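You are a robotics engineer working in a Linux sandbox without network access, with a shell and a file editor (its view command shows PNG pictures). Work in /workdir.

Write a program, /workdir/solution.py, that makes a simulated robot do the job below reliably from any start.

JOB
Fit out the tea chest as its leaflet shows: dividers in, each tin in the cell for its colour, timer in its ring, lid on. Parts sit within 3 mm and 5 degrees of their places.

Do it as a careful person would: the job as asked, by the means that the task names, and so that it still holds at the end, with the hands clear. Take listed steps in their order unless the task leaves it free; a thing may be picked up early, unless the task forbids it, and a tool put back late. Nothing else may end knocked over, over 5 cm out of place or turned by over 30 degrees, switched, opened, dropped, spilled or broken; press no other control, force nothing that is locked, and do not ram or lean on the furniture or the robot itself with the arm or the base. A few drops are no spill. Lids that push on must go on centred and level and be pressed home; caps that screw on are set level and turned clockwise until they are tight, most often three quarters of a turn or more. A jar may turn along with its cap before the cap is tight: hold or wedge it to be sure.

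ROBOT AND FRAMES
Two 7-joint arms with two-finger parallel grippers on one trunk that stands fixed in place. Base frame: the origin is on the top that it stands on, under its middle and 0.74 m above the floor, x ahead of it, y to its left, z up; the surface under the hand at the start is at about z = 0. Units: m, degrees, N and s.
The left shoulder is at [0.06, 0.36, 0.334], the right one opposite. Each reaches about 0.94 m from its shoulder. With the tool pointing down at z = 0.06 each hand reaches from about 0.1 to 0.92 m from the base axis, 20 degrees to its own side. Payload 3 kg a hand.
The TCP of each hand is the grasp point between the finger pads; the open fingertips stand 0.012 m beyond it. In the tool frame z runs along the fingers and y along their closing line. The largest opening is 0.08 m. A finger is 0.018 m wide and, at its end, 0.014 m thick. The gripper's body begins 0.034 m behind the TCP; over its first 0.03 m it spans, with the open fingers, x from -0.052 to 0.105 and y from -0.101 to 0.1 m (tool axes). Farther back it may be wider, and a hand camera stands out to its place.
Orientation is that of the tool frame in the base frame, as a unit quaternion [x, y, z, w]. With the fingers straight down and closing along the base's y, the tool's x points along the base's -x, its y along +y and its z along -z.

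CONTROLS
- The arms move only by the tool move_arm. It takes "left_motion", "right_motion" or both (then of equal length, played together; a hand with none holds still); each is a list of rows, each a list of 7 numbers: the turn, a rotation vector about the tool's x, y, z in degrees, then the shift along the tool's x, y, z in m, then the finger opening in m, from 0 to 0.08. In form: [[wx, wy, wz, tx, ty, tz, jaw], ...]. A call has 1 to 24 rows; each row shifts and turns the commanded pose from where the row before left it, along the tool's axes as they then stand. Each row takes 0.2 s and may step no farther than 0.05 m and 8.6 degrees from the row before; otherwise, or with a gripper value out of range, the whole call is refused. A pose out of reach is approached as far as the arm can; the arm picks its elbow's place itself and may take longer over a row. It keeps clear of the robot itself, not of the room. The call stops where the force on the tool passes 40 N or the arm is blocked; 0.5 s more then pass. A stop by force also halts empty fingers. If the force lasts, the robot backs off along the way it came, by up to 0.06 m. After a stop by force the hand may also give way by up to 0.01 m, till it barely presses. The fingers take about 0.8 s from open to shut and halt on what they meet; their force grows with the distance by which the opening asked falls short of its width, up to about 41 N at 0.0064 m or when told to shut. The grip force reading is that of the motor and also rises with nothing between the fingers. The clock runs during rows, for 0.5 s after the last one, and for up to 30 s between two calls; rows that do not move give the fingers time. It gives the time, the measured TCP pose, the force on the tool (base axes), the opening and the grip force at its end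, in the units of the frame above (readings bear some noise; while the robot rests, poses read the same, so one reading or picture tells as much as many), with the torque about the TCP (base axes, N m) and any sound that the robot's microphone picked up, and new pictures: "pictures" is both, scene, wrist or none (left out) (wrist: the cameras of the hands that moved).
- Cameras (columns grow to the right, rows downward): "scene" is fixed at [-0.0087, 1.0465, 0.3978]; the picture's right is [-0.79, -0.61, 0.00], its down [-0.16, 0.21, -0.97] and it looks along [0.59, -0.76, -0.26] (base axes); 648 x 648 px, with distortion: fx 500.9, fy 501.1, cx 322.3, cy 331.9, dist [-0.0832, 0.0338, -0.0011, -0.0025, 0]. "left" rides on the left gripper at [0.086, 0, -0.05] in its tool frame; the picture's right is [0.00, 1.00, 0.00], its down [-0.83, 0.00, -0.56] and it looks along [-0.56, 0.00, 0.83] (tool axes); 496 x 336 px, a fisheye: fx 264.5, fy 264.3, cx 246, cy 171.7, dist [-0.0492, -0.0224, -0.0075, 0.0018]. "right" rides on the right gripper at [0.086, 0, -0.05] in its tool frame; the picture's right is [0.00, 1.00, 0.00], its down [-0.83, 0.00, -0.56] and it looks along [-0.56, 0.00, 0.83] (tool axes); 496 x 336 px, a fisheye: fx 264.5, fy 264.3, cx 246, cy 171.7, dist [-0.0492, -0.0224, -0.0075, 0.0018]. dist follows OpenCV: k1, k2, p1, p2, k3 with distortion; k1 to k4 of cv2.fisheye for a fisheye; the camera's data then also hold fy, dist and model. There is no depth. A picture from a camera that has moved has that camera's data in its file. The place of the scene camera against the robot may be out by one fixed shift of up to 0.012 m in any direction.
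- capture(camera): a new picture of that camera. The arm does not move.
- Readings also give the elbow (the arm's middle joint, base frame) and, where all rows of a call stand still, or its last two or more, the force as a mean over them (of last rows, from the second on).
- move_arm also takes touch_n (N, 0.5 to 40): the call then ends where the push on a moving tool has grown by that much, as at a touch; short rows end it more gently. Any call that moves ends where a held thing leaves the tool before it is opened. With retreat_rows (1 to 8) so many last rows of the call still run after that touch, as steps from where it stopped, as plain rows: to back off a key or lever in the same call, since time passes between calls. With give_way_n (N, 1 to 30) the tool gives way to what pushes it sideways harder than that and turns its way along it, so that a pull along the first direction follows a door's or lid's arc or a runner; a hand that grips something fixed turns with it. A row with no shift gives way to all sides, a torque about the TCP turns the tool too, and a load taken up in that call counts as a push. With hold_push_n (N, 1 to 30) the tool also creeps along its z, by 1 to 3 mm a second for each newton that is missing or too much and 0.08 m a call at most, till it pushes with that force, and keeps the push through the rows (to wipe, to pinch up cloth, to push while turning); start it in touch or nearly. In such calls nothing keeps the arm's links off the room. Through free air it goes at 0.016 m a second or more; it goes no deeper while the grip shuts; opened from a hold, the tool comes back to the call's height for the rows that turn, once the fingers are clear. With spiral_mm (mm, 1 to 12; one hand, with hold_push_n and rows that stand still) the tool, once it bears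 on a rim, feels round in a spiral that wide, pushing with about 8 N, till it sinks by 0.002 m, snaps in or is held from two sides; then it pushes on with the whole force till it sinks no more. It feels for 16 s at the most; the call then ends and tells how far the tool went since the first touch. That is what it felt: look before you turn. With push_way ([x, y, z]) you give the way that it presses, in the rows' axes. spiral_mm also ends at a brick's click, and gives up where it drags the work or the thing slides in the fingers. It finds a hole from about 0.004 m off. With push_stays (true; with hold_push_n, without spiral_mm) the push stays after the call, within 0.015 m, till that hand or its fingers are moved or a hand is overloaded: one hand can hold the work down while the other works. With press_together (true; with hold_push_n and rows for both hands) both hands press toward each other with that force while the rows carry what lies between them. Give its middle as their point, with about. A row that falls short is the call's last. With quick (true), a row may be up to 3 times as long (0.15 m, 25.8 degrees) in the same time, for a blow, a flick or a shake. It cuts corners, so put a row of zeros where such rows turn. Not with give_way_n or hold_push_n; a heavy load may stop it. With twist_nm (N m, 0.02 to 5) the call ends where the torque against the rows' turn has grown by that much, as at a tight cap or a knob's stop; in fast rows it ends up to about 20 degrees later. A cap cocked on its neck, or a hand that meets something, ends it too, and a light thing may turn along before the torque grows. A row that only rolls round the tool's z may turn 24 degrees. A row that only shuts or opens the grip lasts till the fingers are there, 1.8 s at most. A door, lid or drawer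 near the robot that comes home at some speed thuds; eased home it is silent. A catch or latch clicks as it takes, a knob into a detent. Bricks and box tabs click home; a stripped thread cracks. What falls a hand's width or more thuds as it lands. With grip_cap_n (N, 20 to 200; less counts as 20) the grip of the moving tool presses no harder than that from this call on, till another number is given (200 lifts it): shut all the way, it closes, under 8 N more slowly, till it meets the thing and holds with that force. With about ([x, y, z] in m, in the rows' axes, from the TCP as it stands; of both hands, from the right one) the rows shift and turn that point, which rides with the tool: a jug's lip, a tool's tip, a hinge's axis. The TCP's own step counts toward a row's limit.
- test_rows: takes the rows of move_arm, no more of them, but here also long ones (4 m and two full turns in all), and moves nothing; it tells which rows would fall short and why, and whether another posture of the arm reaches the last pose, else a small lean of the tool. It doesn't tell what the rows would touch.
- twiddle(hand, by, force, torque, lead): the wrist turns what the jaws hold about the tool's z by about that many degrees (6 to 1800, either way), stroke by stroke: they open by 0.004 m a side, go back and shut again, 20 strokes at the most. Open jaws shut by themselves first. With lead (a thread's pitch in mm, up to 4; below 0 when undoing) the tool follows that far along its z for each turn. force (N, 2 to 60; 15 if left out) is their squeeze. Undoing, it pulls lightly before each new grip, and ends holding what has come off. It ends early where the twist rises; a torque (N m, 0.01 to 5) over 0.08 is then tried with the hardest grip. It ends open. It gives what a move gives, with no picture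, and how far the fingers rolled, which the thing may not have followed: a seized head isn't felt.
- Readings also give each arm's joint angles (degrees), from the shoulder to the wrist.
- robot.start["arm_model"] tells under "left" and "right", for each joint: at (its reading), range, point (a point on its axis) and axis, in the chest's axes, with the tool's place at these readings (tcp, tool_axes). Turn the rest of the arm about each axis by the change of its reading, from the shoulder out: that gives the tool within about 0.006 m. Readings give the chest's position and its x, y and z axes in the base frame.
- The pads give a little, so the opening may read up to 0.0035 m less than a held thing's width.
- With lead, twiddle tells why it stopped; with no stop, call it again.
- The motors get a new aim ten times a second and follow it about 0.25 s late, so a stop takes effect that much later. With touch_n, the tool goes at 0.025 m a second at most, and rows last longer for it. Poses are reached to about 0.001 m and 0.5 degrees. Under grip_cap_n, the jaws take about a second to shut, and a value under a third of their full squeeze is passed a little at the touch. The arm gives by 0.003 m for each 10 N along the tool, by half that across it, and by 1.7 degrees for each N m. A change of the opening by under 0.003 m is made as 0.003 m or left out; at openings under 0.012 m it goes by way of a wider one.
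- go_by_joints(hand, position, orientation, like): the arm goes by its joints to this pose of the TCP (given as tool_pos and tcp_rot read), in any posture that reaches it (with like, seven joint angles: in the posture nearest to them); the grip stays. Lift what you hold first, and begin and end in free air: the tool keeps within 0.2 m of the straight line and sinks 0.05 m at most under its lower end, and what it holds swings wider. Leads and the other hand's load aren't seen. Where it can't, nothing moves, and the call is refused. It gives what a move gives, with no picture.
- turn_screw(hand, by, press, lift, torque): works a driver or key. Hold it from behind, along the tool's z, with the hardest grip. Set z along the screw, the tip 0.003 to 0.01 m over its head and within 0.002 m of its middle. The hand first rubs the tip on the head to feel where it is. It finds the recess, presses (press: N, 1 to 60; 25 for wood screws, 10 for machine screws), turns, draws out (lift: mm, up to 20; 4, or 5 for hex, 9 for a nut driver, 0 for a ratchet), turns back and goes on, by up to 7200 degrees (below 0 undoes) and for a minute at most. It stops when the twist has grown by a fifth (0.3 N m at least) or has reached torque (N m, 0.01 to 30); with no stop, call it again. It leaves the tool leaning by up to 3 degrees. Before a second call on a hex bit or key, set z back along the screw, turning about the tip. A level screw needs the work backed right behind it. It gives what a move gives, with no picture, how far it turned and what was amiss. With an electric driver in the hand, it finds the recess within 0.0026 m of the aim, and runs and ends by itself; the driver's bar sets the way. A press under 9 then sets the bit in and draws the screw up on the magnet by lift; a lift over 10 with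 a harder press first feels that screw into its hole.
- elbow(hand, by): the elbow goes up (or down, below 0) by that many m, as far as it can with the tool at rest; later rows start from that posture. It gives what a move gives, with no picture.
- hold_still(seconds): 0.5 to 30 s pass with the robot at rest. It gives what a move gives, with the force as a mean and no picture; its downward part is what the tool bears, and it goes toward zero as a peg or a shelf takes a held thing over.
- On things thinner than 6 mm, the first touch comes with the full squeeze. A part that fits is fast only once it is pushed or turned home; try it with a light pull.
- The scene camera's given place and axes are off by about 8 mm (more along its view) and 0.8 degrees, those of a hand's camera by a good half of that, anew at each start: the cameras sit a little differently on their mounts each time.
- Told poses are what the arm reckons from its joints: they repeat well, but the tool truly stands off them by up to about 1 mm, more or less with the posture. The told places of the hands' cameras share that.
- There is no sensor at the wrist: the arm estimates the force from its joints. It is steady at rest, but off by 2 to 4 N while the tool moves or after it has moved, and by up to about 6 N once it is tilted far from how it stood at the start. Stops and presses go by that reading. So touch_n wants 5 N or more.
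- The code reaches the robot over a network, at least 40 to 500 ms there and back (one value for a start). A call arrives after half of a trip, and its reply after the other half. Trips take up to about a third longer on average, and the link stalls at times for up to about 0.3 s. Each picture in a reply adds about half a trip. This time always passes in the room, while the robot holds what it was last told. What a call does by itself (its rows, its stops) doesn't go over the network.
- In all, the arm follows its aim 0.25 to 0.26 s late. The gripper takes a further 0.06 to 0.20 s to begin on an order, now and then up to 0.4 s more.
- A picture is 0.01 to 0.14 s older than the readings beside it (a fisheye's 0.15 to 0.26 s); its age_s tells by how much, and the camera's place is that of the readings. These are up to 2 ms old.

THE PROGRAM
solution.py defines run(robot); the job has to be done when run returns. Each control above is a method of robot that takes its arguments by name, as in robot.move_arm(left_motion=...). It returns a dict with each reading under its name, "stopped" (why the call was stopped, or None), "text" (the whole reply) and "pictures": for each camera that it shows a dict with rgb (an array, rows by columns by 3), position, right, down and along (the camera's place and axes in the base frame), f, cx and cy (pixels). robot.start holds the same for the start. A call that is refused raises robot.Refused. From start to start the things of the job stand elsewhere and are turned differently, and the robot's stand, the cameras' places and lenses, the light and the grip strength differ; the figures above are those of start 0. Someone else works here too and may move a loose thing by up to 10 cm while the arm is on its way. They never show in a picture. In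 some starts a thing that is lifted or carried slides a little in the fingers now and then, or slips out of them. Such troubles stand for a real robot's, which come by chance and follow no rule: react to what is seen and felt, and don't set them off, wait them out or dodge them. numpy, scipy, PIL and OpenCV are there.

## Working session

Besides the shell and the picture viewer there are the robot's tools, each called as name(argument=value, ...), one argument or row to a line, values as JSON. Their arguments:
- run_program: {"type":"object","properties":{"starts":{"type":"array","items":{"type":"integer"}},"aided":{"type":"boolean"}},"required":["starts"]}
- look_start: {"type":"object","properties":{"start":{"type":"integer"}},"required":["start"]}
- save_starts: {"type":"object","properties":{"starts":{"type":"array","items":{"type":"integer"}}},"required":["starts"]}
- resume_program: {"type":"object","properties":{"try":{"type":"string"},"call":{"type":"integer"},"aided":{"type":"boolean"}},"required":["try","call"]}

Start 0 reads:
time: 0.0
left_tool_pos: [0.483, 0.4668, 0.2797]
left_tcp_rot: [0.001, 1.0, 0.0, 0.0]
left_contact_force: [-0.1, -0.1, 0.0]
left_torque: [0.01, -0.01, 0.0]
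left_gripper_width: 0.0799
left_gripper_force: 0.0
left_joint angles: [-16.0, -15.3, 1.9, 143.7, 0.6, 51.6, -14.7]
left_elbow: [0.0569, 0.3561, 0.661]
right_tool_pos: [0.5382, -0.0899, 0.2915]
right_tcp_rot: [-0.001, 1.0, 0.0, 0.001]
right_contact_force: [0.0, -0.1, -0.1]
right_torque: [0.02, -0.01, 0.01]
right_gripper_width: 0.0799
right_gripper_force: 0.1
right_joint angles: [24.7, 2.6, 4.8, 121.6, -0.3, 55.7, 29.6]
right_elbow: [0.1449, -0.3131, 0.646]
chest position: [-0.0001, -0.0001, 0.3338]
chest axes: [[1.0, 0.0, 0.0], [0.0, 1.0, 0.0], [0.0, 0.0, 1.0]]
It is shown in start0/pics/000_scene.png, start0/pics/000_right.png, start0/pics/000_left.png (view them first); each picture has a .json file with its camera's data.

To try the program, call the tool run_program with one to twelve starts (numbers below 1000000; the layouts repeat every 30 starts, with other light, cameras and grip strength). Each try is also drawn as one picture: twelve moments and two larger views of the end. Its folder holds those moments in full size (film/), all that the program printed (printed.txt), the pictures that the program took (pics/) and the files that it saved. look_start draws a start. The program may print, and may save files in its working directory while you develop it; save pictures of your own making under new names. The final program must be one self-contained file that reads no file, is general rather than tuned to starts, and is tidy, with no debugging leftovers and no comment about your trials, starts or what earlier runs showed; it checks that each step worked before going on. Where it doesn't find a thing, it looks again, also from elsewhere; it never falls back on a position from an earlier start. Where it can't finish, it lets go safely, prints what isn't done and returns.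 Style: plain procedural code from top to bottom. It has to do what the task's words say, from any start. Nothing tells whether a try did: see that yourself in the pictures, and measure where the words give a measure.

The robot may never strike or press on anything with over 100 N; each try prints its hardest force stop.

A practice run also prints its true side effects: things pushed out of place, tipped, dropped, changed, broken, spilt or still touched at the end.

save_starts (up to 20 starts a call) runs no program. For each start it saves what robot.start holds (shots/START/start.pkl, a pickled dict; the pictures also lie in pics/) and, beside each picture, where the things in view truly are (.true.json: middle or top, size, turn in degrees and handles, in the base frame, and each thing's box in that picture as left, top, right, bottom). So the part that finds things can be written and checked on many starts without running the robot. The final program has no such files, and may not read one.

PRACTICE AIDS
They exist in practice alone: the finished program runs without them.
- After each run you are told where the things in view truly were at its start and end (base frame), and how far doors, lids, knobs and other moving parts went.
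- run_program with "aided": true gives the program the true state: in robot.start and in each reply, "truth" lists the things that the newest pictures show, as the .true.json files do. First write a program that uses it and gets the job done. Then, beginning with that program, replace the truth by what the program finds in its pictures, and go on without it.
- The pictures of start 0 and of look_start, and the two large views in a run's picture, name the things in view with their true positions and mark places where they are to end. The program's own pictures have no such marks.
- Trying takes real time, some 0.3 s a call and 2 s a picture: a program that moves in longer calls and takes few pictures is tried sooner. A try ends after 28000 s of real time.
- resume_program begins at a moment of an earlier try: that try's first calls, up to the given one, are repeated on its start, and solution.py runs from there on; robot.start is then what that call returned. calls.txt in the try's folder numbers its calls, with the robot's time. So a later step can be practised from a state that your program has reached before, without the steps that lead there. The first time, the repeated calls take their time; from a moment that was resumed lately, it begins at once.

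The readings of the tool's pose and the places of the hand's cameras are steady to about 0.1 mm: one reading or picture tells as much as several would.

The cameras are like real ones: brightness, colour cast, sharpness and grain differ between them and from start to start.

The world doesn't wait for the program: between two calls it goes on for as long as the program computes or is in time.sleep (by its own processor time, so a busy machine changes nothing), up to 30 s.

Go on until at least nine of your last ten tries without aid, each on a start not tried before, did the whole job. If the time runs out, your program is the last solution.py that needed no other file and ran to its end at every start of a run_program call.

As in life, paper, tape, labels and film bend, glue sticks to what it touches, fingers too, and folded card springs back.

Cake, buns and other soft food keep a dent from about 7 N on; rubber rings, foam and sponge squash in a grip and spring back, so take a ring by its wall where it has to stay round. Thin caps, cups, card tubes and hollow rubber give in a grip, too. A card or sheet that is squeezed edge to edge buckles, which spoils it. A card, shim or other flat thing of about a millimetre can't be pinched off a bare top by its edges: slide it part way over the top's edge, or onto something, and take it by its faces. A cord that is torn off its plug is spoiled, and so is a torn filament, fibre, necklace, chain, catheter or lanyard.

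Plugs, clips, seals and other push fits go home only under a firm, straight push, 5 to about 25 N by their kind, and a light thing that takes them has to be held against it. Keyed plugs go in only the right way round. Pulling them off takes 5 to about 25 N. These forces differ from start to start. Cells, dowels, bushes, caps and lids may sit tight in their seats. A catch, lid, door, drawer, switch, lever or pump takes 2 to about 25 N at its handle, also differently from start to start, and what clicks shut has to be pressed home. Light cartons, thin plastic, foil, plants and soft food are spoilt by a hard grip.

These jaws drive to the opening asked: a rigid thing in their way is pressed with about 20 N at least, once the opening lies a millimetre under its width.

```bash
cd /workdir && ls -laR . | head -50 && cat start0/pics/*.json; nproc; free -g; python3 -c "import cv2, scipy, numpy; print(cv2.__version__, scipy.__version__, numpy.__version__)"
```

```text
.:
total 16
drwxr-xr-x  4 agent agent 4096 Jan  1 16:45 .
drwxr-xr-x 22 root  root  4096 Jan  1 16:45 ..
drwxr-xr-x  2 agent agent 4096 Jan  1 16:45 pics
drwxr-xr-x  3 agent agent 4096 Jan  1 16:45 start0

./pics:
total 8
drwxr-xr-x 2 agent agent 4096 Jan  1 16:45 .
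drwxr-xr-x 4 agent agent 4096 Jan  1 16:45 ..

./start0:
total 12
drwxr-xr-x 3 agent agent 4096 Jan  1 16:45 .
drwxr-xr-x 4 agent agent 4096 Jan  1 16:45 ..
drwxr-xr-x 2 agent agent 4096 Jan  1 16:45 pics

./start0/pics:
total 1064
drwxr-xr-x 2 agent agent   4096 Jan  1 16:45 .
drwxr-xr-x 3 agent agent   4096 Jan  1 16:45 ..
-rw-r--r-- 1 agent agent    274 Jan  1  1970 000_left.json
-rw-r--r-- 1 agent agent 255622 Jan  1  1970 000_left.png
-rw-r--r-- 1 agent agent    275 Jan  1  1970 000_right.json
-rw-r--r-- 1 agent agent 225553 Jan  1  1970 000_right.png
-rw-r--r-- 1 agent agent    278 Jan  1  1970 000_scene.json
-rw-r--r-- 1 agent agent 578942 Jan  1  1970 000_scene.png
{"position": [0.3963, 0.4672, 0.3302], "right": [0.0011, 1.0, 0.0003], "down": [0.8274, -0.0011, 0.5616], "along": [0.5616, -0.0004, -0.8274], "f": 264.5, "cx": 246.0, "cy": 171.7, "fy": 264.3, "dist": [-0.0492, -0.0224, -0.0075, 0.0018], "model": "fisheye", "age_s": 0.225}{"position": [0.4518, -0.0903, 0.3411], "right": [-0.0009, 1.0, -0.0001], "down": [0.8267, 0.0008, 0.5628], "along": [0.5628, 0.0005, -0.8267], "f": 264.5, "cx": 246.0, "cy": 171.7, "fy": 264.3, "dist": [-0.0492, -0.0224, -0.0075, 0.0018], "model": "fisheye", "age_s": 0.253}{"position": [-0.0087, 1.0465, 0.3978], "right": [-0.7917, -0.6109, 0.0], "down": [-0.1583, 0.2051, -0.9658], "along": [0.59, -0.7647, -0.2591], "f": 500.9, "cx": 322.3, "cy": 331.9, "fy": 501.1, "dist": [-0.0832, 0.0338, -0.0011, -0.0025, 0], "model": "radial", "age_s": 0.036}2
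               total        used        free      shared  buff/cache   available
Mem:               3           0           3           0           0           3
Swap:              0           0           0
4.12.0 1.16.1 2.3.5
```

View /workdir/start0/pics/000_scene.png

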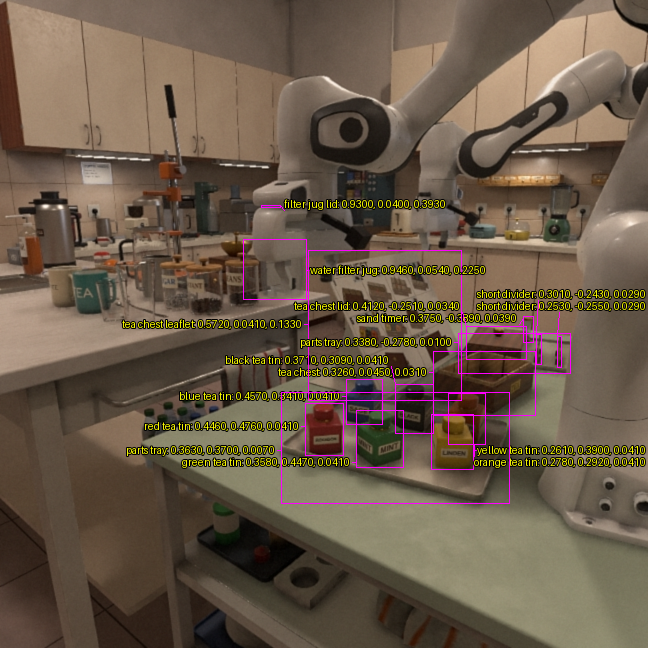

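View /workdir/start0/pics/000_right.png

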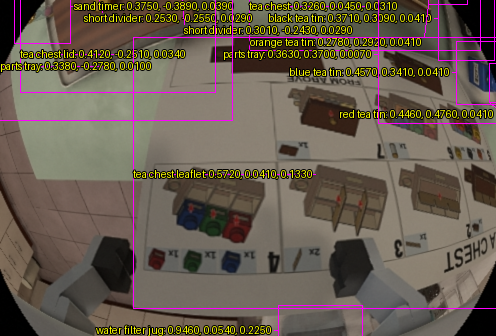

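View /workdir/start0/pics/000_left.png

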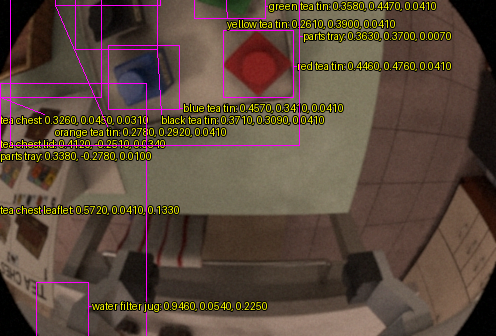

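save_starts(
  starts=[0,1,2,3,4,5,6,7,8,9,10,11,12,13,14,15,16,17,18,19],
)

```text
shots/0: start.pkl, pics/000_scene.true.json, pics/000_right.true.json, pics/000_left.true.json
shots/1: start.pkl, pics/000_scene.true.json, pics/000_right.true.json, pics/000_left.true.json
shots/2: start.pkl, pics/000_scene.true.json, pics/000_right.true.json, pics/000_left.true.json
shots/3: start.pkl, pics/000_scene.true.json, pics/000_right.true.json, pics/000_left.true.json
shots/4: start.pkl, pics/000_scene.true.json, pics/000_right.true.json, pics/000_left.true.json
shots/5: start.pkl, pics/000_scene.true.json, pics/000_right.true.json, pics/000_left.true.json
shots/6: start.pkl, pics/000_scene.true.json, pics/000_right.true.json, pics/000_left.true.json
shots/7: start.pkl, pics/000_scene.true.json, pics/000_right.true.json, pics/000_left.true.json
shots/8: start.pkl, pics/000_scene.true.json, pics/000_right.true.json, pics/000_left.true.json
shots/9: start.pkl, pics/000_scene.true.json, pics/000_right.true.json, pics/000_left.true.json
shots/10: start.pkl, pics/000_scene.true.json, pics/000_right.true.json, pics/000_left.true.json
shots/11: start.pkl, pics/000_scene.true.json, pics/000_right.true.json, pics/000_left.true.json
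shots/12: start.pkl, pics/000_scene.true.json, pics/000_right.true.json, pics/000_left.true.json
shots/13: start.pkl, pics/000_scene.true.json, pics/000_right.true.json, pics/000_left.true.json
shots/14: start.pkl, pics/000_scene.true.json, pics/000_right.true.json, pics/000_left.true.json
shots/15: start.pkl, pics/000_scene.true.json, pics/000_right.true.json, pics/000_left.true.json
shots/16: start.pkl, pics/000_scene.true.json, pics/000_right.true.json, pics/000_left.true.json
shots/17: start.pkl, pics/000_scene.true.json, pics/000_right.true.json, pics/000_left.true.json
shots/18: start.pkl, pics/000_scene.true.json, pics/000_right.true.json, pics/000_left.true.json
shots/19: start.pkl, pics/000_scene.true.json, pics/000_right.true.json, pics/000_left.true.json
```

```bash
cd /workdir && ls -R shots/0; cat shots/0/pics/000_scene.true.json; echo; python3 -c "
import pickle
d=pickle.load(open('shots/0/start.pkl','rb'))
for k,v in d.items():
    if k=='pictures':
        for c,p in v.items(): print(c,{a:(b if a!='rgb' else b.shape) for a,b in p.items()})
    else: print(k,':',v)
"
```

```text
shots/0:
pics
start.pkl

shots/0/pics:
000_left.json
000_left.png
000_left.true.json
000_right.json
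000_right.png
000_right.true.json
000_scene.json
000_scene.png
000_scene.true.json
{"time_s": 0.0, "things": [{"name": "tea chest", "centre": [0.326, 0.045, 0.031], "size": [0.242, 0.135, 0.062], "yaw": -96.0, "tilt": 0, "foot_top_z": [0.0, 0.062], "box": [433, 351, 535, 415]}, {"name": "short divider", "centre": [0.253, -0.255, 0.029], "size": [0.004, 0.122, 0.05], "yaw": 13.0, "tilt": 0, "foot_top_z": [0.004, 0.054], "box": [557, 336, 561, 367]}, {"name": "short divider", "centre": [0.301, -0.243, 0.029], "size": [0.004, 0.122, 0.05], "yaw": 13.0, "tilt": 0, "foot_top_z": [0.004, 0.054], "box": [536, 334, 541, 364]}, {"name": "red tea tin", "centre": [0.446, 0.476, 0.041], "size": [0.054, 0.054, 0.073], "yaw": 137.0, "tilt": 0, "foot_top_z": [0.004, 0.077], "box": [305, 403, 343, 455]}, {"name": "green tea tin", "centre": [0.358, 0.447, 0.041], "size": [0.054, 0.054, 0.073], "yaw": -23.0, "tilt": 0, "foot_top_z": [0.004, 0.077], "box": [356, 410, 403, 467]}, {"name": "blue tea tin", "centre": [0.457, 0.341, 0.041], "size": [0.054, 0.054, 0.073], "yaw": 103.0, "tilt": 0, "foot_top_z": [0.004, 0.077], "box": [346, 379, 382, 424]}, {"name": "yellow tea tin", "centre": [0.261, 0.39, 0.041], "size": [0.054, 0.054, 0.073], "yaw": -148.0, "tilt": 0, "foot_top_z": [0.004, 0.077], "box": [431, 414, 473, 469]}, {"name": "black tea tin", "centre": [0.371, 0.309, 0.041], "size": [0.054, 0.054, 0.073], "yaw": -80.0, "tilt": 0, "foot_top_z": [0.004, 0.077], "box": [395, 384, 433, 433]}, {"name": "orange tea tin", "centre": [0.278, 0.292, 0.041], "size": [0.054, 0.054, 0.073], "yaw": -80.0, "tilt": 0, "foot_top_z": [0.004, 0.077], "box": [448, 393, 485, 444]}, {"name": "sand timer", "centre": [0.375, -0.389, 0.039], "size": [0.026, 0.026, 0.07], "yaw": 2.0, "tilt": 0, "foot_top_z": [0.004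, 0.074], "box": [523, 316, 533, 342]}, {"name": "tea chest lid", "centre": [0.412, -0.251, 0.034], "size": [0.195, 0.135, 0.06], "yaw": -77.0, "tilt": 0, "foot_top_z": [0.004, 0.064], "box": [466, 326, 526, 359]}, {"name": "tea chest leaflet", "centre": [0.572, 0.041, 0.133], "size": [0.42, 0.193, 0.265], "yaw": -89.0, "tilt": 0, "foot_top_z": [0.0, 0.265], "box": [308, 250, 461, 400]}, {"name": "parts tray", "centre": [0.363, 0.37, 0.007], "size": [0.265, 0.325, 0.013], "yaw": -80.0, "tilt": 0, "foot_top_z": [0.0, 0.013], "box": [281, 392, 509, 503]}, {"name": "parts tray", "centre": [0.338, -0.278, 0.01], "size": [0.265, 0.325, 0.02], "yaw": -77.0, "tilt": 0, "foot_top_z": [0.0, 0.02], "box": [458, 333, 570, 373]}, {"name": "filter jug lid", "centre": [0.93, 0.04, 0.393], "size": [0.11, 0.11, 0.029], "yaw": 40.0, "tilt": 0, "foot_top_z": [0.378, 0.407], "handles": [[0.93, 0.04, 0.403]], "box": [261, 205, 280, 207]}, {"name": "water filter jug", "centre": [0.946, 0.054, 0.225], "size": [0.17, 0.128, 0.17], "yaw": 40.0, "tilt": 0, "foot_top_z": [0.14, 0.31], "handles": [[1.006, 0.104, 0.239]], "box": [243, 239, 306, 299]}]}
stopped : None
text : time: 0.0
left_tool_pos: [0.483, 0.4668, 0.2797]
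left_tcp_rot: [0.001, 1.0, 0.0, 0.0]
left_contact_force: [-0.1, -0.1, 0.0]
left_torque: [0.01, -0.01, 0.0]
left_gripper_width: 0.0799
left_gripper_force: 0.0
left_joint angles: [-16.0, -15.3, 1.9, 143.7, 0.6, 51.6, -14.7]
left_elbow: [0.0569, 0.3561, 0.661]
right_tool_pos: [0.5382, -0.0899, 0.2915]
right_tcp_rot: [-0.001, 1.0, 0.0, 0.001]
right_contact_force: [0.0, -0.1, -0.1]
right_torque: [0.02, -0.01, 0.01]
right_gripper_width: 0.0799
right_gripper_force: 0.1
right_joint angles: [24.7, 2.6, 4.8, 121.6, -0.3, 55.7, 29.6]
right_elbow: [0.1449, -0.3131, 0.646]
chest position: [-0.0001, -0.0001, 0.3338]
chest axes: [[1.0, 0.0, 0.0], [0.0, 1.0, 0.0], [0.0, 0.0, 1.0]]
time : 0.0
left_tool_pos : [0.483, 0.4668, 0.2797]
left_tcp_rot : [0.001, 1.0, 0.0, 0.0]
left_contact_force : [-0.1, -0.1, 0.0]
left_torque : [0.01, -0.01, 0.0]
left_gripper_width : 0.0799
left_gripper_force : 0.0
left_joint angles : [-16.0, -15.3, 1.9, 143.7, 0.6, 51.6, -14.7]
left_elbow : [0.0569, 0.3561, 0.661]
right_tool_pos : [0.5382, -0.0899, 0.2915]
right_tcp_rot : [-0.001, 1.0, 0.0, 0.001]
right_contact_force : [0.0, -0.1, -0.1]
right_torque : [0.02, -0.01, 0.01]
right_gripper_width : 0.0799
right_gripper_force : 0.1
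right_joint angles : [24.7, 2.6, 4.8, 121.6, -0.3, 55.7, 29.6]
right_elbow : [0.1449, -0.3131, 0.646]
chest position : [-0.0001, -0.0001, 0.3338]
chest axes : [[1.0, 0.0, 0.0], [0.0, 1.0, 0.0], [0.0, 0.0, 1.0]]
scene {'position': array([-0.0087,  1.0465,  0.3978]), 'right': array([-0.7917, -0.6109,  0.    ]), 'down': array([-0.1583,  0.2051, -0.9658]), 'along': array([ 0.59  , -0.7647, -0.2591]), 'f': 500.9, 'cx': 322.3, 'cy': 331.9, 'fy': 501.1, 'dist': array([-0.0832,  0.0338, -0.0011, -0.0025,  0.    ]), 'model': 'radial', 'age_s': 0.036, 'rgb': (648, 648, 3)}
right {'position': array([ 0.4518, -0.0903,  0.3411]), 'right': array([-9.e-04,  1.e+00, -1.e-04]), 'down': array([8.267e-01, 8.000e-04, 5.628e-01]), 'along': array([ 5.628e-01,  5.000e-04, -8.267e-01]), 'f': 264.5, 'cx': 246.0, 'cy': 171.7, 'fy': 264.3, 'dist': array([-0.0492, -0.0224, -0.0075,  0.0018]), 'model': 'fisheye', 'age_s': 0.253, 'rgb': (336, 496, 3)}
left {'position': array([0.3963, 0.4672, 0.3302]), 'right': array([1.1e-03, 1.0e+00, 3.0e-04]), 'down': array([ 0.8274, -0.0011,  0.5616]), 'along': array([ 5.616e-01, -4.000e-04, -8.274e-01]), 'f': 264.5, 'cx': 246.0, 'cy': 171.7, 'fy': 264.3, 'dist': array([-0.0492, -0.0224, -0.0075,  0.0018]), 'model': 'fisheye', 'age_s': 0.225, 'rgb': (336, 496, 3)}
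arm_model : {'left': {'at': [-16.05, -15.35, 1.88, 143.73, 0.6, 51.61, -14.66], 'range': [[-164.0, 164.0], [-99.0, 99.0], [-164.0, 164.0], [6.0, 174.0], [-164.0, 164.0], [-33.0, 179.0], [-209.0, 119.0]], 'point': [[0.06, 0.36, 0.0], [0.06, 0.36, 0.0], [-0.0204, 0.3369, 0.3048], [0.0568, 0.3563, 0.3266], [0.3978, 0.4443, 0.1528], [0.3978, 0.4443, 0.1528], [0.483, 0.4666, 0.0458]], 'axis': [[0.0, 0.0, -1.0], [-0.2764, 0.961, 0.0], [0.2544, 0.0732, -0.9643], [-0.2459, 0.9693, 0.0087], [-0.7585, -0.198, 0.6209], [-0.2522, 0.9677, 0.0005], [0.0, -0.0005, 1.0]], 'slides': [False, False, False, False, False, False, False], 'tcp': [0.483, 0.4666, -0.0542], 'tool_axes': [[-1.0, 0.0009, 0.0], [0.0009, 1.0, 0.0005], [0.0, 0.0005, -1.0]]}, 'right': {'at': [24.66, 2.63, 4.85, 121.59, -0.28, 55.72, 29.6], 'range': [[-164.0, 164.0], [-99.0, 99.0], [-164.0, 164.0], [6.0, 174.0], [-164.0, 164.0], [-33.0, 179.0], [-209.0, 119.0]], 'point': [[0.06, -0.36, 0.0], [0.06, -0.36, 0.0], [0.0732, -0.354, 0.3157], [0.1449, -0.3134, 0.3119], [0.4614, -0.1336, 0.1643], [0.4614, -0.1336, 0.1643], [0.538, -0.09, 0.0574]], 'axis': [[0.0, 0.0, 1.0], [-0.4172, 0.9088, 0.0], [0.0417, 0.0191, 0.9989], [-0.4924, 0.8703, 0.0039], [0.7187, 0.4091, -0.5622], [-0.4949, 0.869, -0.0002], [0.0012, 0.0004, -1.0]], 'slides': [False, False, False, False, False, False, False], 'tcp': [0.5381, -0.09, -0.0426], 'tool_axes': [[-1.0, -0.001, -0.0012], [-0.001, 1.0, 0.0004], [0.0012, 0.0004, -1.0]]}}
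```

save_starts(
  starts=[20,21,22,23,24,25,26,27,28,29],
)

```text
shots/20: start.pkl, pics/000_scene.true.json, pics/000_right.true.json, pics/000_left.true.json
shots/21: start.pkl, pics/000_scene.true.json, pics/000_right.true.json, pics/000_left.true.json
shots/22: start.pkl, pics/000_scene.true.json, pics/000_right.true.json, pics/000_left.true.json
shots/23: start.pkl, pics/000_scene.true.json, pics/000_right.true.json, pics/000_left.true.json
shots/24: start.pkl, pics/000_scene.true.json, pics/000_right.true.json, pics/000_left.true.json
shots/25: start.pkl, pics/000_scene.true.json, pics/000_right.true.json, pics/000_left.true.json
shots/26: start.pkl, pics/000_scene.true.json, pics/000_right.true.json, pics/000_left.true.json
shots/27: start.pkl, pics/000_scene.true.json, pics/000_right.true.json, pics/000_left.true.json
shots/28: start.pkl, pics/000_scene.true.json, pics/000_right.true.json, pics/000_left.true.json
shots/29: start.pkl, pics/000_scene.true.json, pics/000_right.true.json, pics/000_left.true.json
```

```bash
cd /workdir && python3 -c "
import json,pickle
for s in range(30):
    T={}
    for c in ['scene','left','right']:
        for t in json.load(open(f'shots/{s}/pics/000_{c}.true.json'))['things']:
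            T[(t['name'],tuple(t['centre']))]=t
    d=pickle.load(open(f'shots/{s}/start.pkl','rb'))
    print('---',s,d['left_tool_pos'],d['right_tool_pos'],d['pictures']['scene']['position'],d['pictures']['scene']['rgb'].shape,d['pictures']['left']['rgb'].shape)
    if s<4:
      for k,t in T.items(): print('  ',t['name'],t['centre'],t['size'],t['yaw'],t['foot_top_z'])
    else:
      print('   ','; '.join(f\"{t['name'].replace('tea ','')} {t['centre'][0]:.2f},{t['centre'][1]:.2f} {t['yaw']:.0f}\" for t in T.values() if 'tin' not in t['name']), [t['name'].split()[0] for t in T.values() if ' tin' in t['name']])
"
```

```text
--- 0 [0.483, 0.4668, 0.2797] [0.5382, -0.0899, 0.2915] [-0.0087  1.0465  0.3978] (648, 648, 3) (336, 496, 3)
   tea chest [0.326, 0.045, 0.031] [0.242, 0.135, 0.062] -96.0 [0.0, 0.062]
   short divider [0.253, -0.255, 0.029] [0.004, 0.122, 0.05] 13.0 [0.004, 0.054]
   short divider [0.301, -0.243, 0.029] [0.004, 0.122, 0.05] 13.0 [0.004, 0.054]
   red tea tin [0.446, 0.476, 0.041] [0.054, 0.054, 0.073] 137.0 [0.004, 0.077]
   green tea tin [0.358, 0.447, 0.041] [0.054, 0.054, 0.073] -23.0 [0.004, 0.077]
   blue tea tin [0.457, 0.341, 0.041] [0.054, 0.054, 0.073] 103.0 [0.004, 0.077]
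   yellow tea tin [0.261, 0.39, 0.041] [0.054, 0.054, 0.073] -148.0 [0.004, 0.077]
   black tea tin [0.371, 0.309, 0.041] [0.054, 0.054, 0.073] -80.0 [0.004, 0.077]
   orange tea tin [0.278, 0.292, 0.041] [0.054, 0.054, 0.073] -80.0 [0.004, 0.077]
   sand timer [0.375, -0.389, 0.039] [0.026, 0.026, 0.07] 2.0 [0.004, 0.074]
   tea chest lid [0.412, -0.251, 0.034] [0.195, 0.135, 0.06] -77.0 [0.004, 0.064]
   tea chest leaflet [0.572, 0.041, 0.133] [0.42, 0.193, 0.265] -89.0 [0.0, 0.265]
   parts tray [0.363, 0.37, 0.007] [0.265, 0.325, 0.013] -80.0 [0.0, 0.013]
   parts tray [0.338, -0.278, 0.01] [0.265, 0.325, 0.02] -77.0 [0.0, 0.02]
   filter jug lid [0.93, 0.04, 0.393] [0.11, 0.11, 0.029] 40.0 [0.378, 0.407]
   water filter jug [0.946, 0.054, 0.225] [0.17, 0.128, 0.17] 40.0 [0.14, 0.31]
--- 1 [0.5163, 0.2166, 0.2598] [0.6463, -0.2137, 0.277] [-0.0968 -0.0106  0.8663] (648, 648, 3) (336, 496, 3)
   tea chest [0.341, -0.053, 0.031] [0.242, 0.135, 0.062] -97.0 [0.0, 0.062]
   long divider [0.224, -0.442, 0.029] [0.182, 0.004, 0.05] -74.0 [0.004, 0.054]
   short divider [0.261, -0.388, 0.029] [0.004, 0.122, 0.05] 16.0 [0.004, 0.054]
   short divider [0.309, -0.374, 0.029] [0.004, 0.122, 0.05] 16.0 [0.004, 0.054]
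   red tea tin [0.474, 0.357, 0.041] [0.054, 0.054, 0.073] 104.0 [0.004, 0.077]
   green tea tin [0.348, 0.358, 0.041] [0.054, 0.054, 0.073] 36.0 [0.004, 0.077]
   blue tea tin [0.485, 0.246, 0.041] [0.054, 0.054, 0.073] -61.0 [0.004, 0.077]
   yellow tea tin [0.246, 0.289, 0.041] [0.054, 0.054, 0.073] -150.0 [0.004, 0.077]
   black tea tin [0.367, 0.169, 0.041] [0.054, 0.054, 0.073] 3.0 [0.004, 0.077]
   orange tea tin [0.142, 0.192, 0.037] [0.054, 0.054, 0.073] -89.0 [0.0, 0.073]
   sand timer [0.316, -0.497, 0.039] [0.026, 0.026, 0.07] -74.0 [0.004, 0.074]
   tea chest lid [0.42, -0.376, 0.034] [0.195, 0.135, 0.06] -74.0 [0.004, 0.064]
   tea chest leaflet [0.565, -0.076, 0.133] [0.42, 0.193, 0.265] -86.0 [0.0, 0.265]
   parts tray [0.364, 0.27, 0.007] [0.265, 0.325, 0.013] -85.0 [0.0, 0.013]
   filter hopper [0.93, -0.06, 0.313] [0.117, 0.117, 0.13] 40.0 [0.247, 0.378]
   water filter jug [0.946, -0.046, 0.225] [0.17, 0.128, 0.17] 40.0 [0.14, 0.31]
--- 2 [0.4689, 0.241, 0.3056] [0.4986, -0.255, 0.2782] [-0.9936  2.3806  1.1577] (648, 648, 3) (336, 496, 3)
   tea chest [0.338, -0.039, 0.031] [0.242, 0.135, 0.062] -87.0 [0.0, 0.062]
   long divider [0.232, -0.408, 0.029] [0.182, 0.004, 0.05] -78.0 [0.004, 0.054]
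   short divider [0.272, -0.356, 0.029] [0.004, 0.122, 0.05] 12.0 [0.004, 0.054]
   short divider [0.321, -0.346, 0.029] [0.004, 0.122, 0.05] 12.0 [0.004, 0.054]
   red tea tin [0.426, 0.318, 0.041] [0.054, 0.054, 0.073] -78.0 [0.004, 0.077]
   green tea tin [0.32, 0.347, 0.041] [0.054, 0.054, 0.073] -161.0 [0.004, 0.077]
   blue tea tin [0.446, 0.224, 0.041] [0.054, 0.054, 0.073] -78.0 [0.004, 0.077]
   yellow tea tin [0.253, 0.306, 0.041] [0.054, 0.054, 0.073] 10.0 [0.004, 0.077]
   black tea tin [0.369, 0.174, 0.041] [0.054, 0.054, 0.073] -58.0 [0.004, 0.077]
   orange tea tin [0.262, 0.185, 0.041] [0.054, 0.054, 0.073] -78.0 [0.004, 0.077]
   sand timer [0.32, -0.469, 0.039] [0.026, 0.026, 0.07] -78.0 [0.004, 0.074]
   tea chest lid [0.431, -0.355, 0.034] [0.195, 0.135, 0.06] -78.0 [0.004, 0.064]
   tea chest leaflet [0.596, -0.066, 0.133] [0.42, 0.193, 0.265] -90.0 [0.0, 0.265]
   parts tray [0.345, 0.265, 0.007] [0.265, 0.325, 0.013] -78.0 [0.0, 0.013]
   parts tray [0.357, -0.381, 0.01] [0.265, 0.325, 0.02] -78.0 [0.0, 0.02]
--- 3 [0.5015, 0.3392, 0.2635] [0.6678, -0.1211, 0.3051] [-0.057  -1.4078  0.6317] (648, 648, 3) (336, 496, 3)
   tea chest [0.295, 0.0, 0.031] [0.242, 0.135, 0.062] -90.0 [0.0, 0.062]
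   long divider [0.251, -0.408, 0.029] [0.182, 0.004, 0.05] -71.0 [0.004, 0.054]
   short divider [0.285, -0.352, 0.029] [0.004, 0.122, 0.05] 19.0 [0.004, 0.054]
   short divider [0.332, -0.336, 0.029] [0.004, 0.122, 0.05] 19.0 [0.004, 0.054]
   red tea tin [0.427, 0.374, 0.041] [0.054, 0.054, 0.073] -79.0 [0.004, 0.077]
   green tea tin [0.302, 0.398, 0.041] [0.054, 0.054, 0.073] 126.0 [0.004, 0.077]
   blue tea tin [0.445, 0.279, 0.041] [0.054, 0.054, 0.073] -79.0 [0.004, 0.077]
   yellow tea tin [0.212, 0.325, 0.041] [0.054, 0.054, 0.073] -79.0 [0.004, 0.077]
   black tea tin [0.343, 0.225, 0.041] [0.054, 0.054, 0.073] 118.0 [0.004, 0.077]
   orange tea tin [0.26, 0.232, 0.041] [0.054, 0.054, 0.073] -2.0 [0.004, 0.077]
   sand timer [0.346, -0.458, 0.039] [0.026, 0.026, 0.07] -71.0 [0.004, 0.074]
   tea chest lid [0.443, -0.332, 0.034] [0.195, 0.135, 0.06] -71.0 [0.004, 0.064]
   tea chest leaflet [0.572, -0.025, 0.133] [0.42, 0.193, 0.265] -83.0 [0.0, 0.265]
   filter hopper [0.93, -0.01, 0.313] [0.117, 0.117, 0.13] 40.0 [0.247, 0.378]
   filter jug lid [0.93, -0.01, 0.393] [0.11, 0.11, 0.029] 40.0 [0.378, 0.407]
   parts tray [0.345, 0.323, 0.007] [0.265, 0.325, 0.013] -79.0 [0.0, 0.013]
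--- 4 [0.4848, 0.4045, 0.3415] [0.6186, -0.0389, 0.2603] [-0.3369  1.4296  1.2486] (648, 648, 3) (336, 496, 3)
    chest 0.40,0.06 -89; short divider 0.32,-0.25 12; sand timer 0.32,-0.37 -78; chest lid 0.43,-0.26 -78; chest leaflet 0.59,0.03 -90; filter hopper 0.93,0.04 40; water filter jug 0.95,0.05 40; filter jug lid 0.93,0.04 40; parts tray 0.34,0.36 -78; coffee bean jar lid 0.92,0.20 180 ['red', 'green', 'blue', 'yellow', 'black', 'orange']
--- 5 [0.5181, 0.23, 0.338] [0.5182, -0.1399, 0.3098] [-0.3011 -1.7399  0.6105] (648, 648, 3) (336, 496, 3)
    chest 0.35,-0.03 -87; long divider 0.23,-0.41 -76; short divider 0.27,-0.36 14; short divider 0.32,-0.34 14; sand timer 0.33,-0.47 -76; chest lid 0.43,-0.35 -76; chest leaflet 0.59,-0.05 -88; parts tray 0.36,0.28 -78; instant coffee jar lid 0.92,0.22 180; filter hopper 0.93,-0.06 40 ['red', 'green', 'blue', 'yellow', 'black', 'orange']
--- 6 [0.5338, 0.4076, 0.2657] [0.5684, -0.0044, 0.3466] [ 0.018  -0.8724  0.6205] (648, 648, 3) (336, 496, 3)
    chest 0.29,0.05 -90; long divider 0.22,-0.30 -79; short divider 0.26,-0.25 11; short divider 0.31,-0.24 11; sand timer 0.30,-0.37 -79; chest lid 0.42,-0.25 -79; chest leaflet 0.58,0.03 -90; parts tray 0.37,0.38 -75; filter jug lid 0.93,0.04 40; filter hopper 0.93,0.04 40 ['red', 'green', 'blue', 'yellow', 'black', 'orange']
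--- 7 [0.4958, 0.2882, 0.3015] [0.5593, -0.1905, 0.302] [-0.859  2.591  0.852] (648, 648, 3) (336, 496, 3)
    chest 0.29,-0.05 -90; long divider 0.23,-0.41 -77; short divider 0.27,-0.36 13; short divider 0.32,-0.35 13; sand timer 0.40,-0.49 159; chest lid 0.43,-0.35 -77; chest leaflet 0.59,-0.06 -89; parts tray 0.35,0.28 -77; filter hopper 0.93,-0.06 40; filter jug lid 0.93,-0.06 40 ['red', 'green', 'blue', 'yellow', 'black', 'orange']
--- 8 [0.4894, 0.4607, 0.3181] [0.5523, -0.0933, 0.2865] [-0.7835  1.7945  1.1933] (648, 648, 3) (336, 496, 3)
    chest 0.36,0.05 -87; long divider 0.22,-0.31 -77; short divider 0.26,-0.26 13; short divider 0.31,-0.25 13; sand timer 0.31,-0.37 -77; chest lid 0.42,-0.26 -77; chest leaflet 0.58,0.04 -89; parts tray 0.34,0.36 -78; parts tray 0.35,-0.28 -77; filter hopper 0.93,0.04 40 ['red', 'green', 'blue', 'yellow', 'black', 'orange']
--- 9 [0.4501, 0.4991, 0.3527] [0.6051, 0.0406, 0.2865] [-0.3256  1.5513  1.2211] (648, 648, 3) (336, 496, 3)
    chest 0.34,0.14 -94; short divider 0.30,-0.15 12; sand timer 0.37,-0.30 -91; chest lid 0.41,-0.16 -78; chest leaflet 0.58,0.12 -90; filter hopper 0.93,0.14 40; filter jug lid 0.93,0.14 40; water filter jug 0.95,0.15 40; parts tray 0.37,0.48 -77; coffee bean jar lid 0.92,0.30 180 ['red', 'green', 'blue', 'yellow', 'black', 'orange']
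--- 10 [0.4612, 0.4888, 0.2921] [0.5568, 0.0557, 0.3317] [-0.0863  0.0173  0.8752] (648, 648, 3) (336, 496, 3)
    chest 0.32,0.14 -91; long divider 0.23,-0.24 -73; short divider 0.27,-0.18 17; short divider 0.31,-0.17 17; sand timer 0.32,-0.29 -73; chest lid 0.42,-0.17 -73; chest leaflet 0.56,0.13 -85; parts tray 0.34,0.47 -78; filter hopper 0.93,0.14 40; filter jug lid 0.93,0.14 40 ['red', 'green', 'blue', 'yellow', 'black', 'orange']
--- 11 [0.4344, 0.4976, 0.35] [0.5652, 0.1034, 0.2522] [-0.4013  1.7948  0.5502] (648, 648, 3) (336, 496, 3)
    chest 0.29,0.15 -90; short divider 0.30,-0.14 14; chest lid 0.42,-0.15 -76; chest leaflet 0.57,0.15 -88; parts tray 0.34,0.47 -78; filter hopper 0.93,0.14 40; water filter jug 0.95,0.15 40; filter jug lid 0.93,0.14 40; coffee bean jar lid 0.92,0.30 180; coffee bean jar 0.92,0.30 180 ['red', 'green', 'blue', 'yellow', 'black', 'orange']
--- 12 [0.4104, 0.5113, 0.3332] [0.4793, 0.0733, 0.2656] [-0.0875  0.0187  0.8744] (648, 648, 3) (336, 496, 3)
    chest 0.34,0.15 -81; long divider 0.21,-0.20 -78; short divider 0.25,-0.15 12; short divider 0.30,-0.14 12; sand timer 0.33,-0.30 19; chest lid 0.41,-0.15 -78; chest leaflet 0.58,0.14 -90; parts tray 0.34,0.47 -78; parts tray 0.34,-0.18 -78 ['red', 'green', 'blue', 'yellow', 'black', 'orange']
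--- 13 [0.5833, 0.3077, 0.271] [0.5614, -0.2077, 0.2799] [-0.0889 -0.0099  0.8719] (648, 648, 3) (336, 496, 3)
    chest 0.29,-0.05 -90; long divider 0.23,-0.42 -76; short divider 0.27,-0.37 14; short divider 0.32,-0.36 14; sand timer 0.32,-0.48 -76; chest lid 0.42,-0.36 -76; chest leaflet 0.58,-0.07 -88; instant coffee jar lid 0.92,0.22 180; parts tray 0.35,0.27 -77; instant coffee jar 0.92,0.22 180 ['red', 'green', 'blue', 'yellow', 'black', 'orange']
--- 14 [0.4372, 0.3531, 0.3578] [0.5555, -0.0672, 0.3168] [-0.682   2.0652  0.8013] (648, 648, 3) (336, 496, 3)
    chest 0.33,0.05 -86; long divider 0.23,-0.30 -77; short divider 0.27,-0.24 13; short divider 0.32,-0.23 13; sand timer 0.32,-0.36 -77; chest lid 0.43,-0.24 -77; chest leaflet 0.59,0.05 -88; parts tray 0.34,0.36 -78; filter hopper 0.93,0.04 40; filter jug lid 0.93,0.04 40 ['red', 'green', 'blue', 'yellow', 'black', 'orange']
--- 15 [0.5323, 0.2618, 0.2561] [0.5176, -0.1113, 0.3099] [-0.8152  1.8137  0.9009] (648, 648, 3) (336, 496, 3)
    chest 0.34,0.00 -86; long divider 0.23,-0.38 -75; short divider 0.27,-0.33 15; short divider 0.32,-0.32 15; sand timer 0.32,-0.44 -76; chest lid 0.43,-0.32 -75; chest leaflet 0.58,-0.03 -87; parts tray 0.37,0.32 -80; instant coffee jar lid 0.92,0.27 180; instant coffee jar 0.92,0.27 180 ['red', 'green', 'blue', 'yellow', 'black', 'orange']
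--- 16 [0.5059, 0.4003, 0.3464] [0.6033, -0.0418, 0.2573] [-0.0822  0.0071  0.8772] (648, 648, 3) (336, 496, 3)
    chest 0.32,0.05 -87; long divider 0.21,-0.30 -77; short divider 0.25,-0.25 13; short divider 0.30,-0.24 13; sand timer 0.30,-0.36 -77; chest lid 0.41,-0.24 -77; chest leaflet 0.57,0.05 -89; filter hopper 0.93,0.04 40; water filter jug 0.95,0.05 40; filter jug lid 0.93,0.04 40 ['red', 'green', 'blue', 'yellow', 'black', 'orange']
--- 17 [0.3607, 0.4984, 0.3275] [0.6148, 0.0314, 0.2764] [-0.0525  1.0704  0.4418] (648, 648, 3) (336, 496, 3)
    chest 0.33,0.10 -97; short divider 0.27,-0.23 15; short divider 0.31,-0.22 15; sand timer 0.39,-0.35 -155; chest lid 0.42,-0.22 -75; chest leaflet 0.58,0.07 -87; filter hopper 0.93,0.09 40; water filter jug 0.95,0.10 40; parts tray 0.33,0.42 -79; filter jug lid 0.93,0.09 40 ['red', 'green', 'blue', 'yellow', 'black', 'orange']
--- 18 [0.6013, 0.2051, 0.3573] [0.5765, -0.2683, 0.3257] [-0.3429 -1.5897  0.9922] (648, 648, 3) (336, 496, 3)
    chest 0.35,-0.06 -95; long divider 0.22,-0.40 -78; short divider 0.26,-0.35 12; short divider 0.31,-0.34 12; sand timer 0.33,-0.49 -124; chest lid 0.42,-0.35 -78; chest leaflet 0.58,-0.06 -90; instant coffee jar lid 0.92,0.22 180; coffee bean jar lid 0.92,0.10 180; instant coffee jar 0.92,0.22 180 ['red', 'green', 'blue', 'yellow', 'black', 'orange']
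--- 19 [0.5003, 0.4486, 0.3205] [0.4769, -0.0894, 0.2576] [-0.8454  1.6766  1.2737] (648, 648, 3) (336, 496, 3)
    chest 0.29,0.05 -90; long divider 0.22,-0.34 -74; short divider 0.26,-0.29 16; short divider 0.31,-0.27 16; sand timer 0.41,-0.40 20; chest lid 0.42,-0.27 -74; chest leaflet 0.56,0.03 -86; parts tray 0.35,-0.31 -74; parts tray 0.34,0.36 -78; instant coffee jar lid 0.92,0.32 180 ['red', 'green', 'blue', 'yellow', 'black', 'orange']
--- 20 [0.3462, 0.46, 0.2824] [0.5812, 0.083, 0.3249] [-0.8168  2.0133  0.9226] (648, 648, 3) (336, 496, 3)
    chest 0.29,0.15 -90; long divider 0.22,-0.20 -80; short divider 0.26,-0.15 10; short divider 0.31,-0.14 10; sand timer 0.30,-0.26 -80; chest lid 0.42,-0.15 -80; chest leaflet 0.59,0.13 -91; parts tray 0.34,0.47 -78; filter hopper 0.93,0.14 40; filter jug lid 0.93,0.14 40 ['red', 'green', 'blue', 'yellow', 'black', 'orange']
--- 21 [0.5112, 0.4618, 0.3327] [0.6089, -0.0206, 0.317] [-8.600e-02  4.000e-04  8.737e-01] (648, 648, 3) (336, 496, 3)
    chest 0.37,0.06 -96; long divider 0.22,-0.34 -78; short divider 0.26,-0.29 12; short divider 0.30,-0.28 12; sand timer 0.30,-0.40 -78; chest lid 0.41,-0.29 -78; chest leaflet 0.58,0.00 -89; filter hopper 0.93,0.04 40; filter jug lid 0.93,0.04 40; water filter jug 0.95,0.05 40 ['red', 'green', 'blue', 'yellow', 'black', 'orange']
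--- 22 [0.6382, 0.2208, 0.3158] [0.5461, -0.299, 0.2654] [-0.7009  1.8596  0.9516] (648, 648, 3) (336, 496, 3)
    chest 0.37,-0.05 -84; long divider 0.22,-0.42 -78; short divider 0.26,-0.36 12; short divider 0.31,-0.35 12; sand timer 0.31,-0.48 -78; chest lid 0.42,-0.36 -78; instant coffee jar lid 0.92,0.22 180; chest leaflet 0.59,-0.08 -90; instant coffee jar 0.92,0.22 180; coffee bean jar lid 0.92,0.10 180 ['red', 'green', 'blue', 'yellow', 'black', 'orange']
--- 23 [0.5912, 0.3098, 0.289] [0.5213, -0.2311, 0.2647] [-0.0036 -0.9947  0.635 ] (648, 648, 3) (336, 496, 3)
    chest 0.34,-0.06 -95; long divider 0.22,-0.39 -78; short divider 0.26,-0.34 12; short divider 0.31,-0.33 12; sand timer 0.48,-0.49 154; chest lid 0.42,-0.34 -78; chest leaflet 0.58,-0.05 -90; instant coffee jar lid 0.92,0.22 180; parts tray 0.34,-0.36 -78; instant coffee jar 0.92,0.22 180 ['red', 'green', 'blue', 'yellow', 'black', 'orange']
--- 24 [0.4467, 0.3331, 0.3517] [0.6202, -0.1038, 0.3157] [-0.5712  2.1095  0.7264] (648, 648, 3) (336, 496, 3)
    chest 0.29,0.00 -90; long divider 0.22,-0.34 -78; short divider 0.26,-0.29 12; short divider 0.31,-0.28 12; sand timer 0.39,-0.42 58; chest lid 0.42,-0.29 -78; chest leaflet 0.58,0.00 -90; filter hopper 0.93,-0.01 40; filter jug lid 0.93,-0.01 40; water filter jug 0.95,0.00 40 ['red', 'green', 'blue', 'yellow', 'black', 'orange']
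--- 25 [0.5123, 0.4347, 0.3092] [0.558, -0.0086, 0.298] [-0.8     1.7933  1.2387] (648, 648, 3) (336, 496, 3)
    chest 0.32,0.05 -87; long divider 0.18,-0.33 -78; short divider 0.22,-0.28 12; short divider 0.27,-0.27 12; sand timer 0.27,-0.39 -78; chest lid 0.38,-0.28 -78; chest leaflet 0.55,0.01 -90; filter hopper 0.88,0.04 40; water filter jug 0.90,0.05 40; parts tray 0.33,0.41 -80 ['red', 'green', 'blue', 'yellow', 'black', 'orange']
--- 26 [0.5629, 0.2592, 0.3228] [0.6369, -0.1152, 0.2856] [ 0.0596 -1.0364  0.6347] (648, 648, 3) (336, 496, 3)
    chest 0.33,0.01 -89; long divider 0.23,-0.40 -74; short divider 0.27,-0.35 16; short divider 0.31,-0.33 16; sand timer 0.32,-0.46 -74; chest lid 0.42,-0.33 -74; chest leaflet 0.57,-0.03 -86; filter hopper 0.93,-0.01 40; filter jug lid 0.93,-0.01 40; water filter jug 0.95,0.00 40 ['red', 'green', 'blue', 'yellow', 'black', 'orange']
--- 27 [0.532, 0.2196, 0.3004] [0.5168, -0.144, 0.3334] [-0.5782  1.654   1.5496] (648, 648, 3) (336, 496, 3)
    chest 0.36,-0.05 -81; long divider 0.21,-0.39 -79; short divider 0.26,-0.34 11; short divider 0.30,-0.33 11; sand timer 0.30,-0.45 -79; chest lid 0.41,-0.34 -79; chest leaflet 0.58,-0.05 -90; parts tray 0.36,0.28 -75; instant coffee jar lid 0.92,0.22 180; instant coffee jar 0.92,0.22 180 ['red', 'green', 'blue', 'yellow', 'black', 'orange']
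--- 28 [0.5287, 0.3521, 0.2829] [0.5175, -0.0861, 0.3202] [0.0138 1.0073 0.4797] (648, 648, 3) (336, 496, 3)
    chest 0.31,-0.01 -89; long divider 0.22,-0.34 -78; short divider 0.26,-0.29 12; short divider 0.31,-0.28 12; sand timer 0.51,-0.46 75; chest lid 0.42,-0.29 -78; chest leaflet 0.58,0.00 -90; parts tray 0.34,0.32 -78; instant coffee jar lid 0.92,0.27 180; instant coffee jar 0.92,0.27 180 ['red', 'green', 'blue', 'yellow', 'black', 'orange']
--- 29 [0.3784, 0.5222, 0.2886] [0.5167, 0.0268, 0.2733] [-0.0893  0.0102  0.8717] (648, 648, 3) (336, 496, 3)
    chest 0.29,0.10 -90; long divider 0.22,-0.24 -78; short divider 0.26,-0.19 12; short divider 0.31,-0.18 12; sand timer 0.31,-0.30 -78; chest lid 0.42,-0.19 -78; chest leaflet 0.58,0.10 -90; parts tray 0.34,0.41 -78; parts tray 0.34,-0.21 -78; filter hopper 0.93,0.09 40 ['red', 'green', 'blue', 'yellow', 'black', 'orange']
```

```bash
cd /workdir && mkdir -p v && python3 -c "
import cv2,numpy as np
ims=[cv2.imread(f'shots/{s}/pics/000_scene.png') for s in range(6)]
cv2.imwrite('v/a.png',np.vstack([np.hstack(ims[:3]),np.hstack(ims[3:])]))
"
```

```text
(no output)
```

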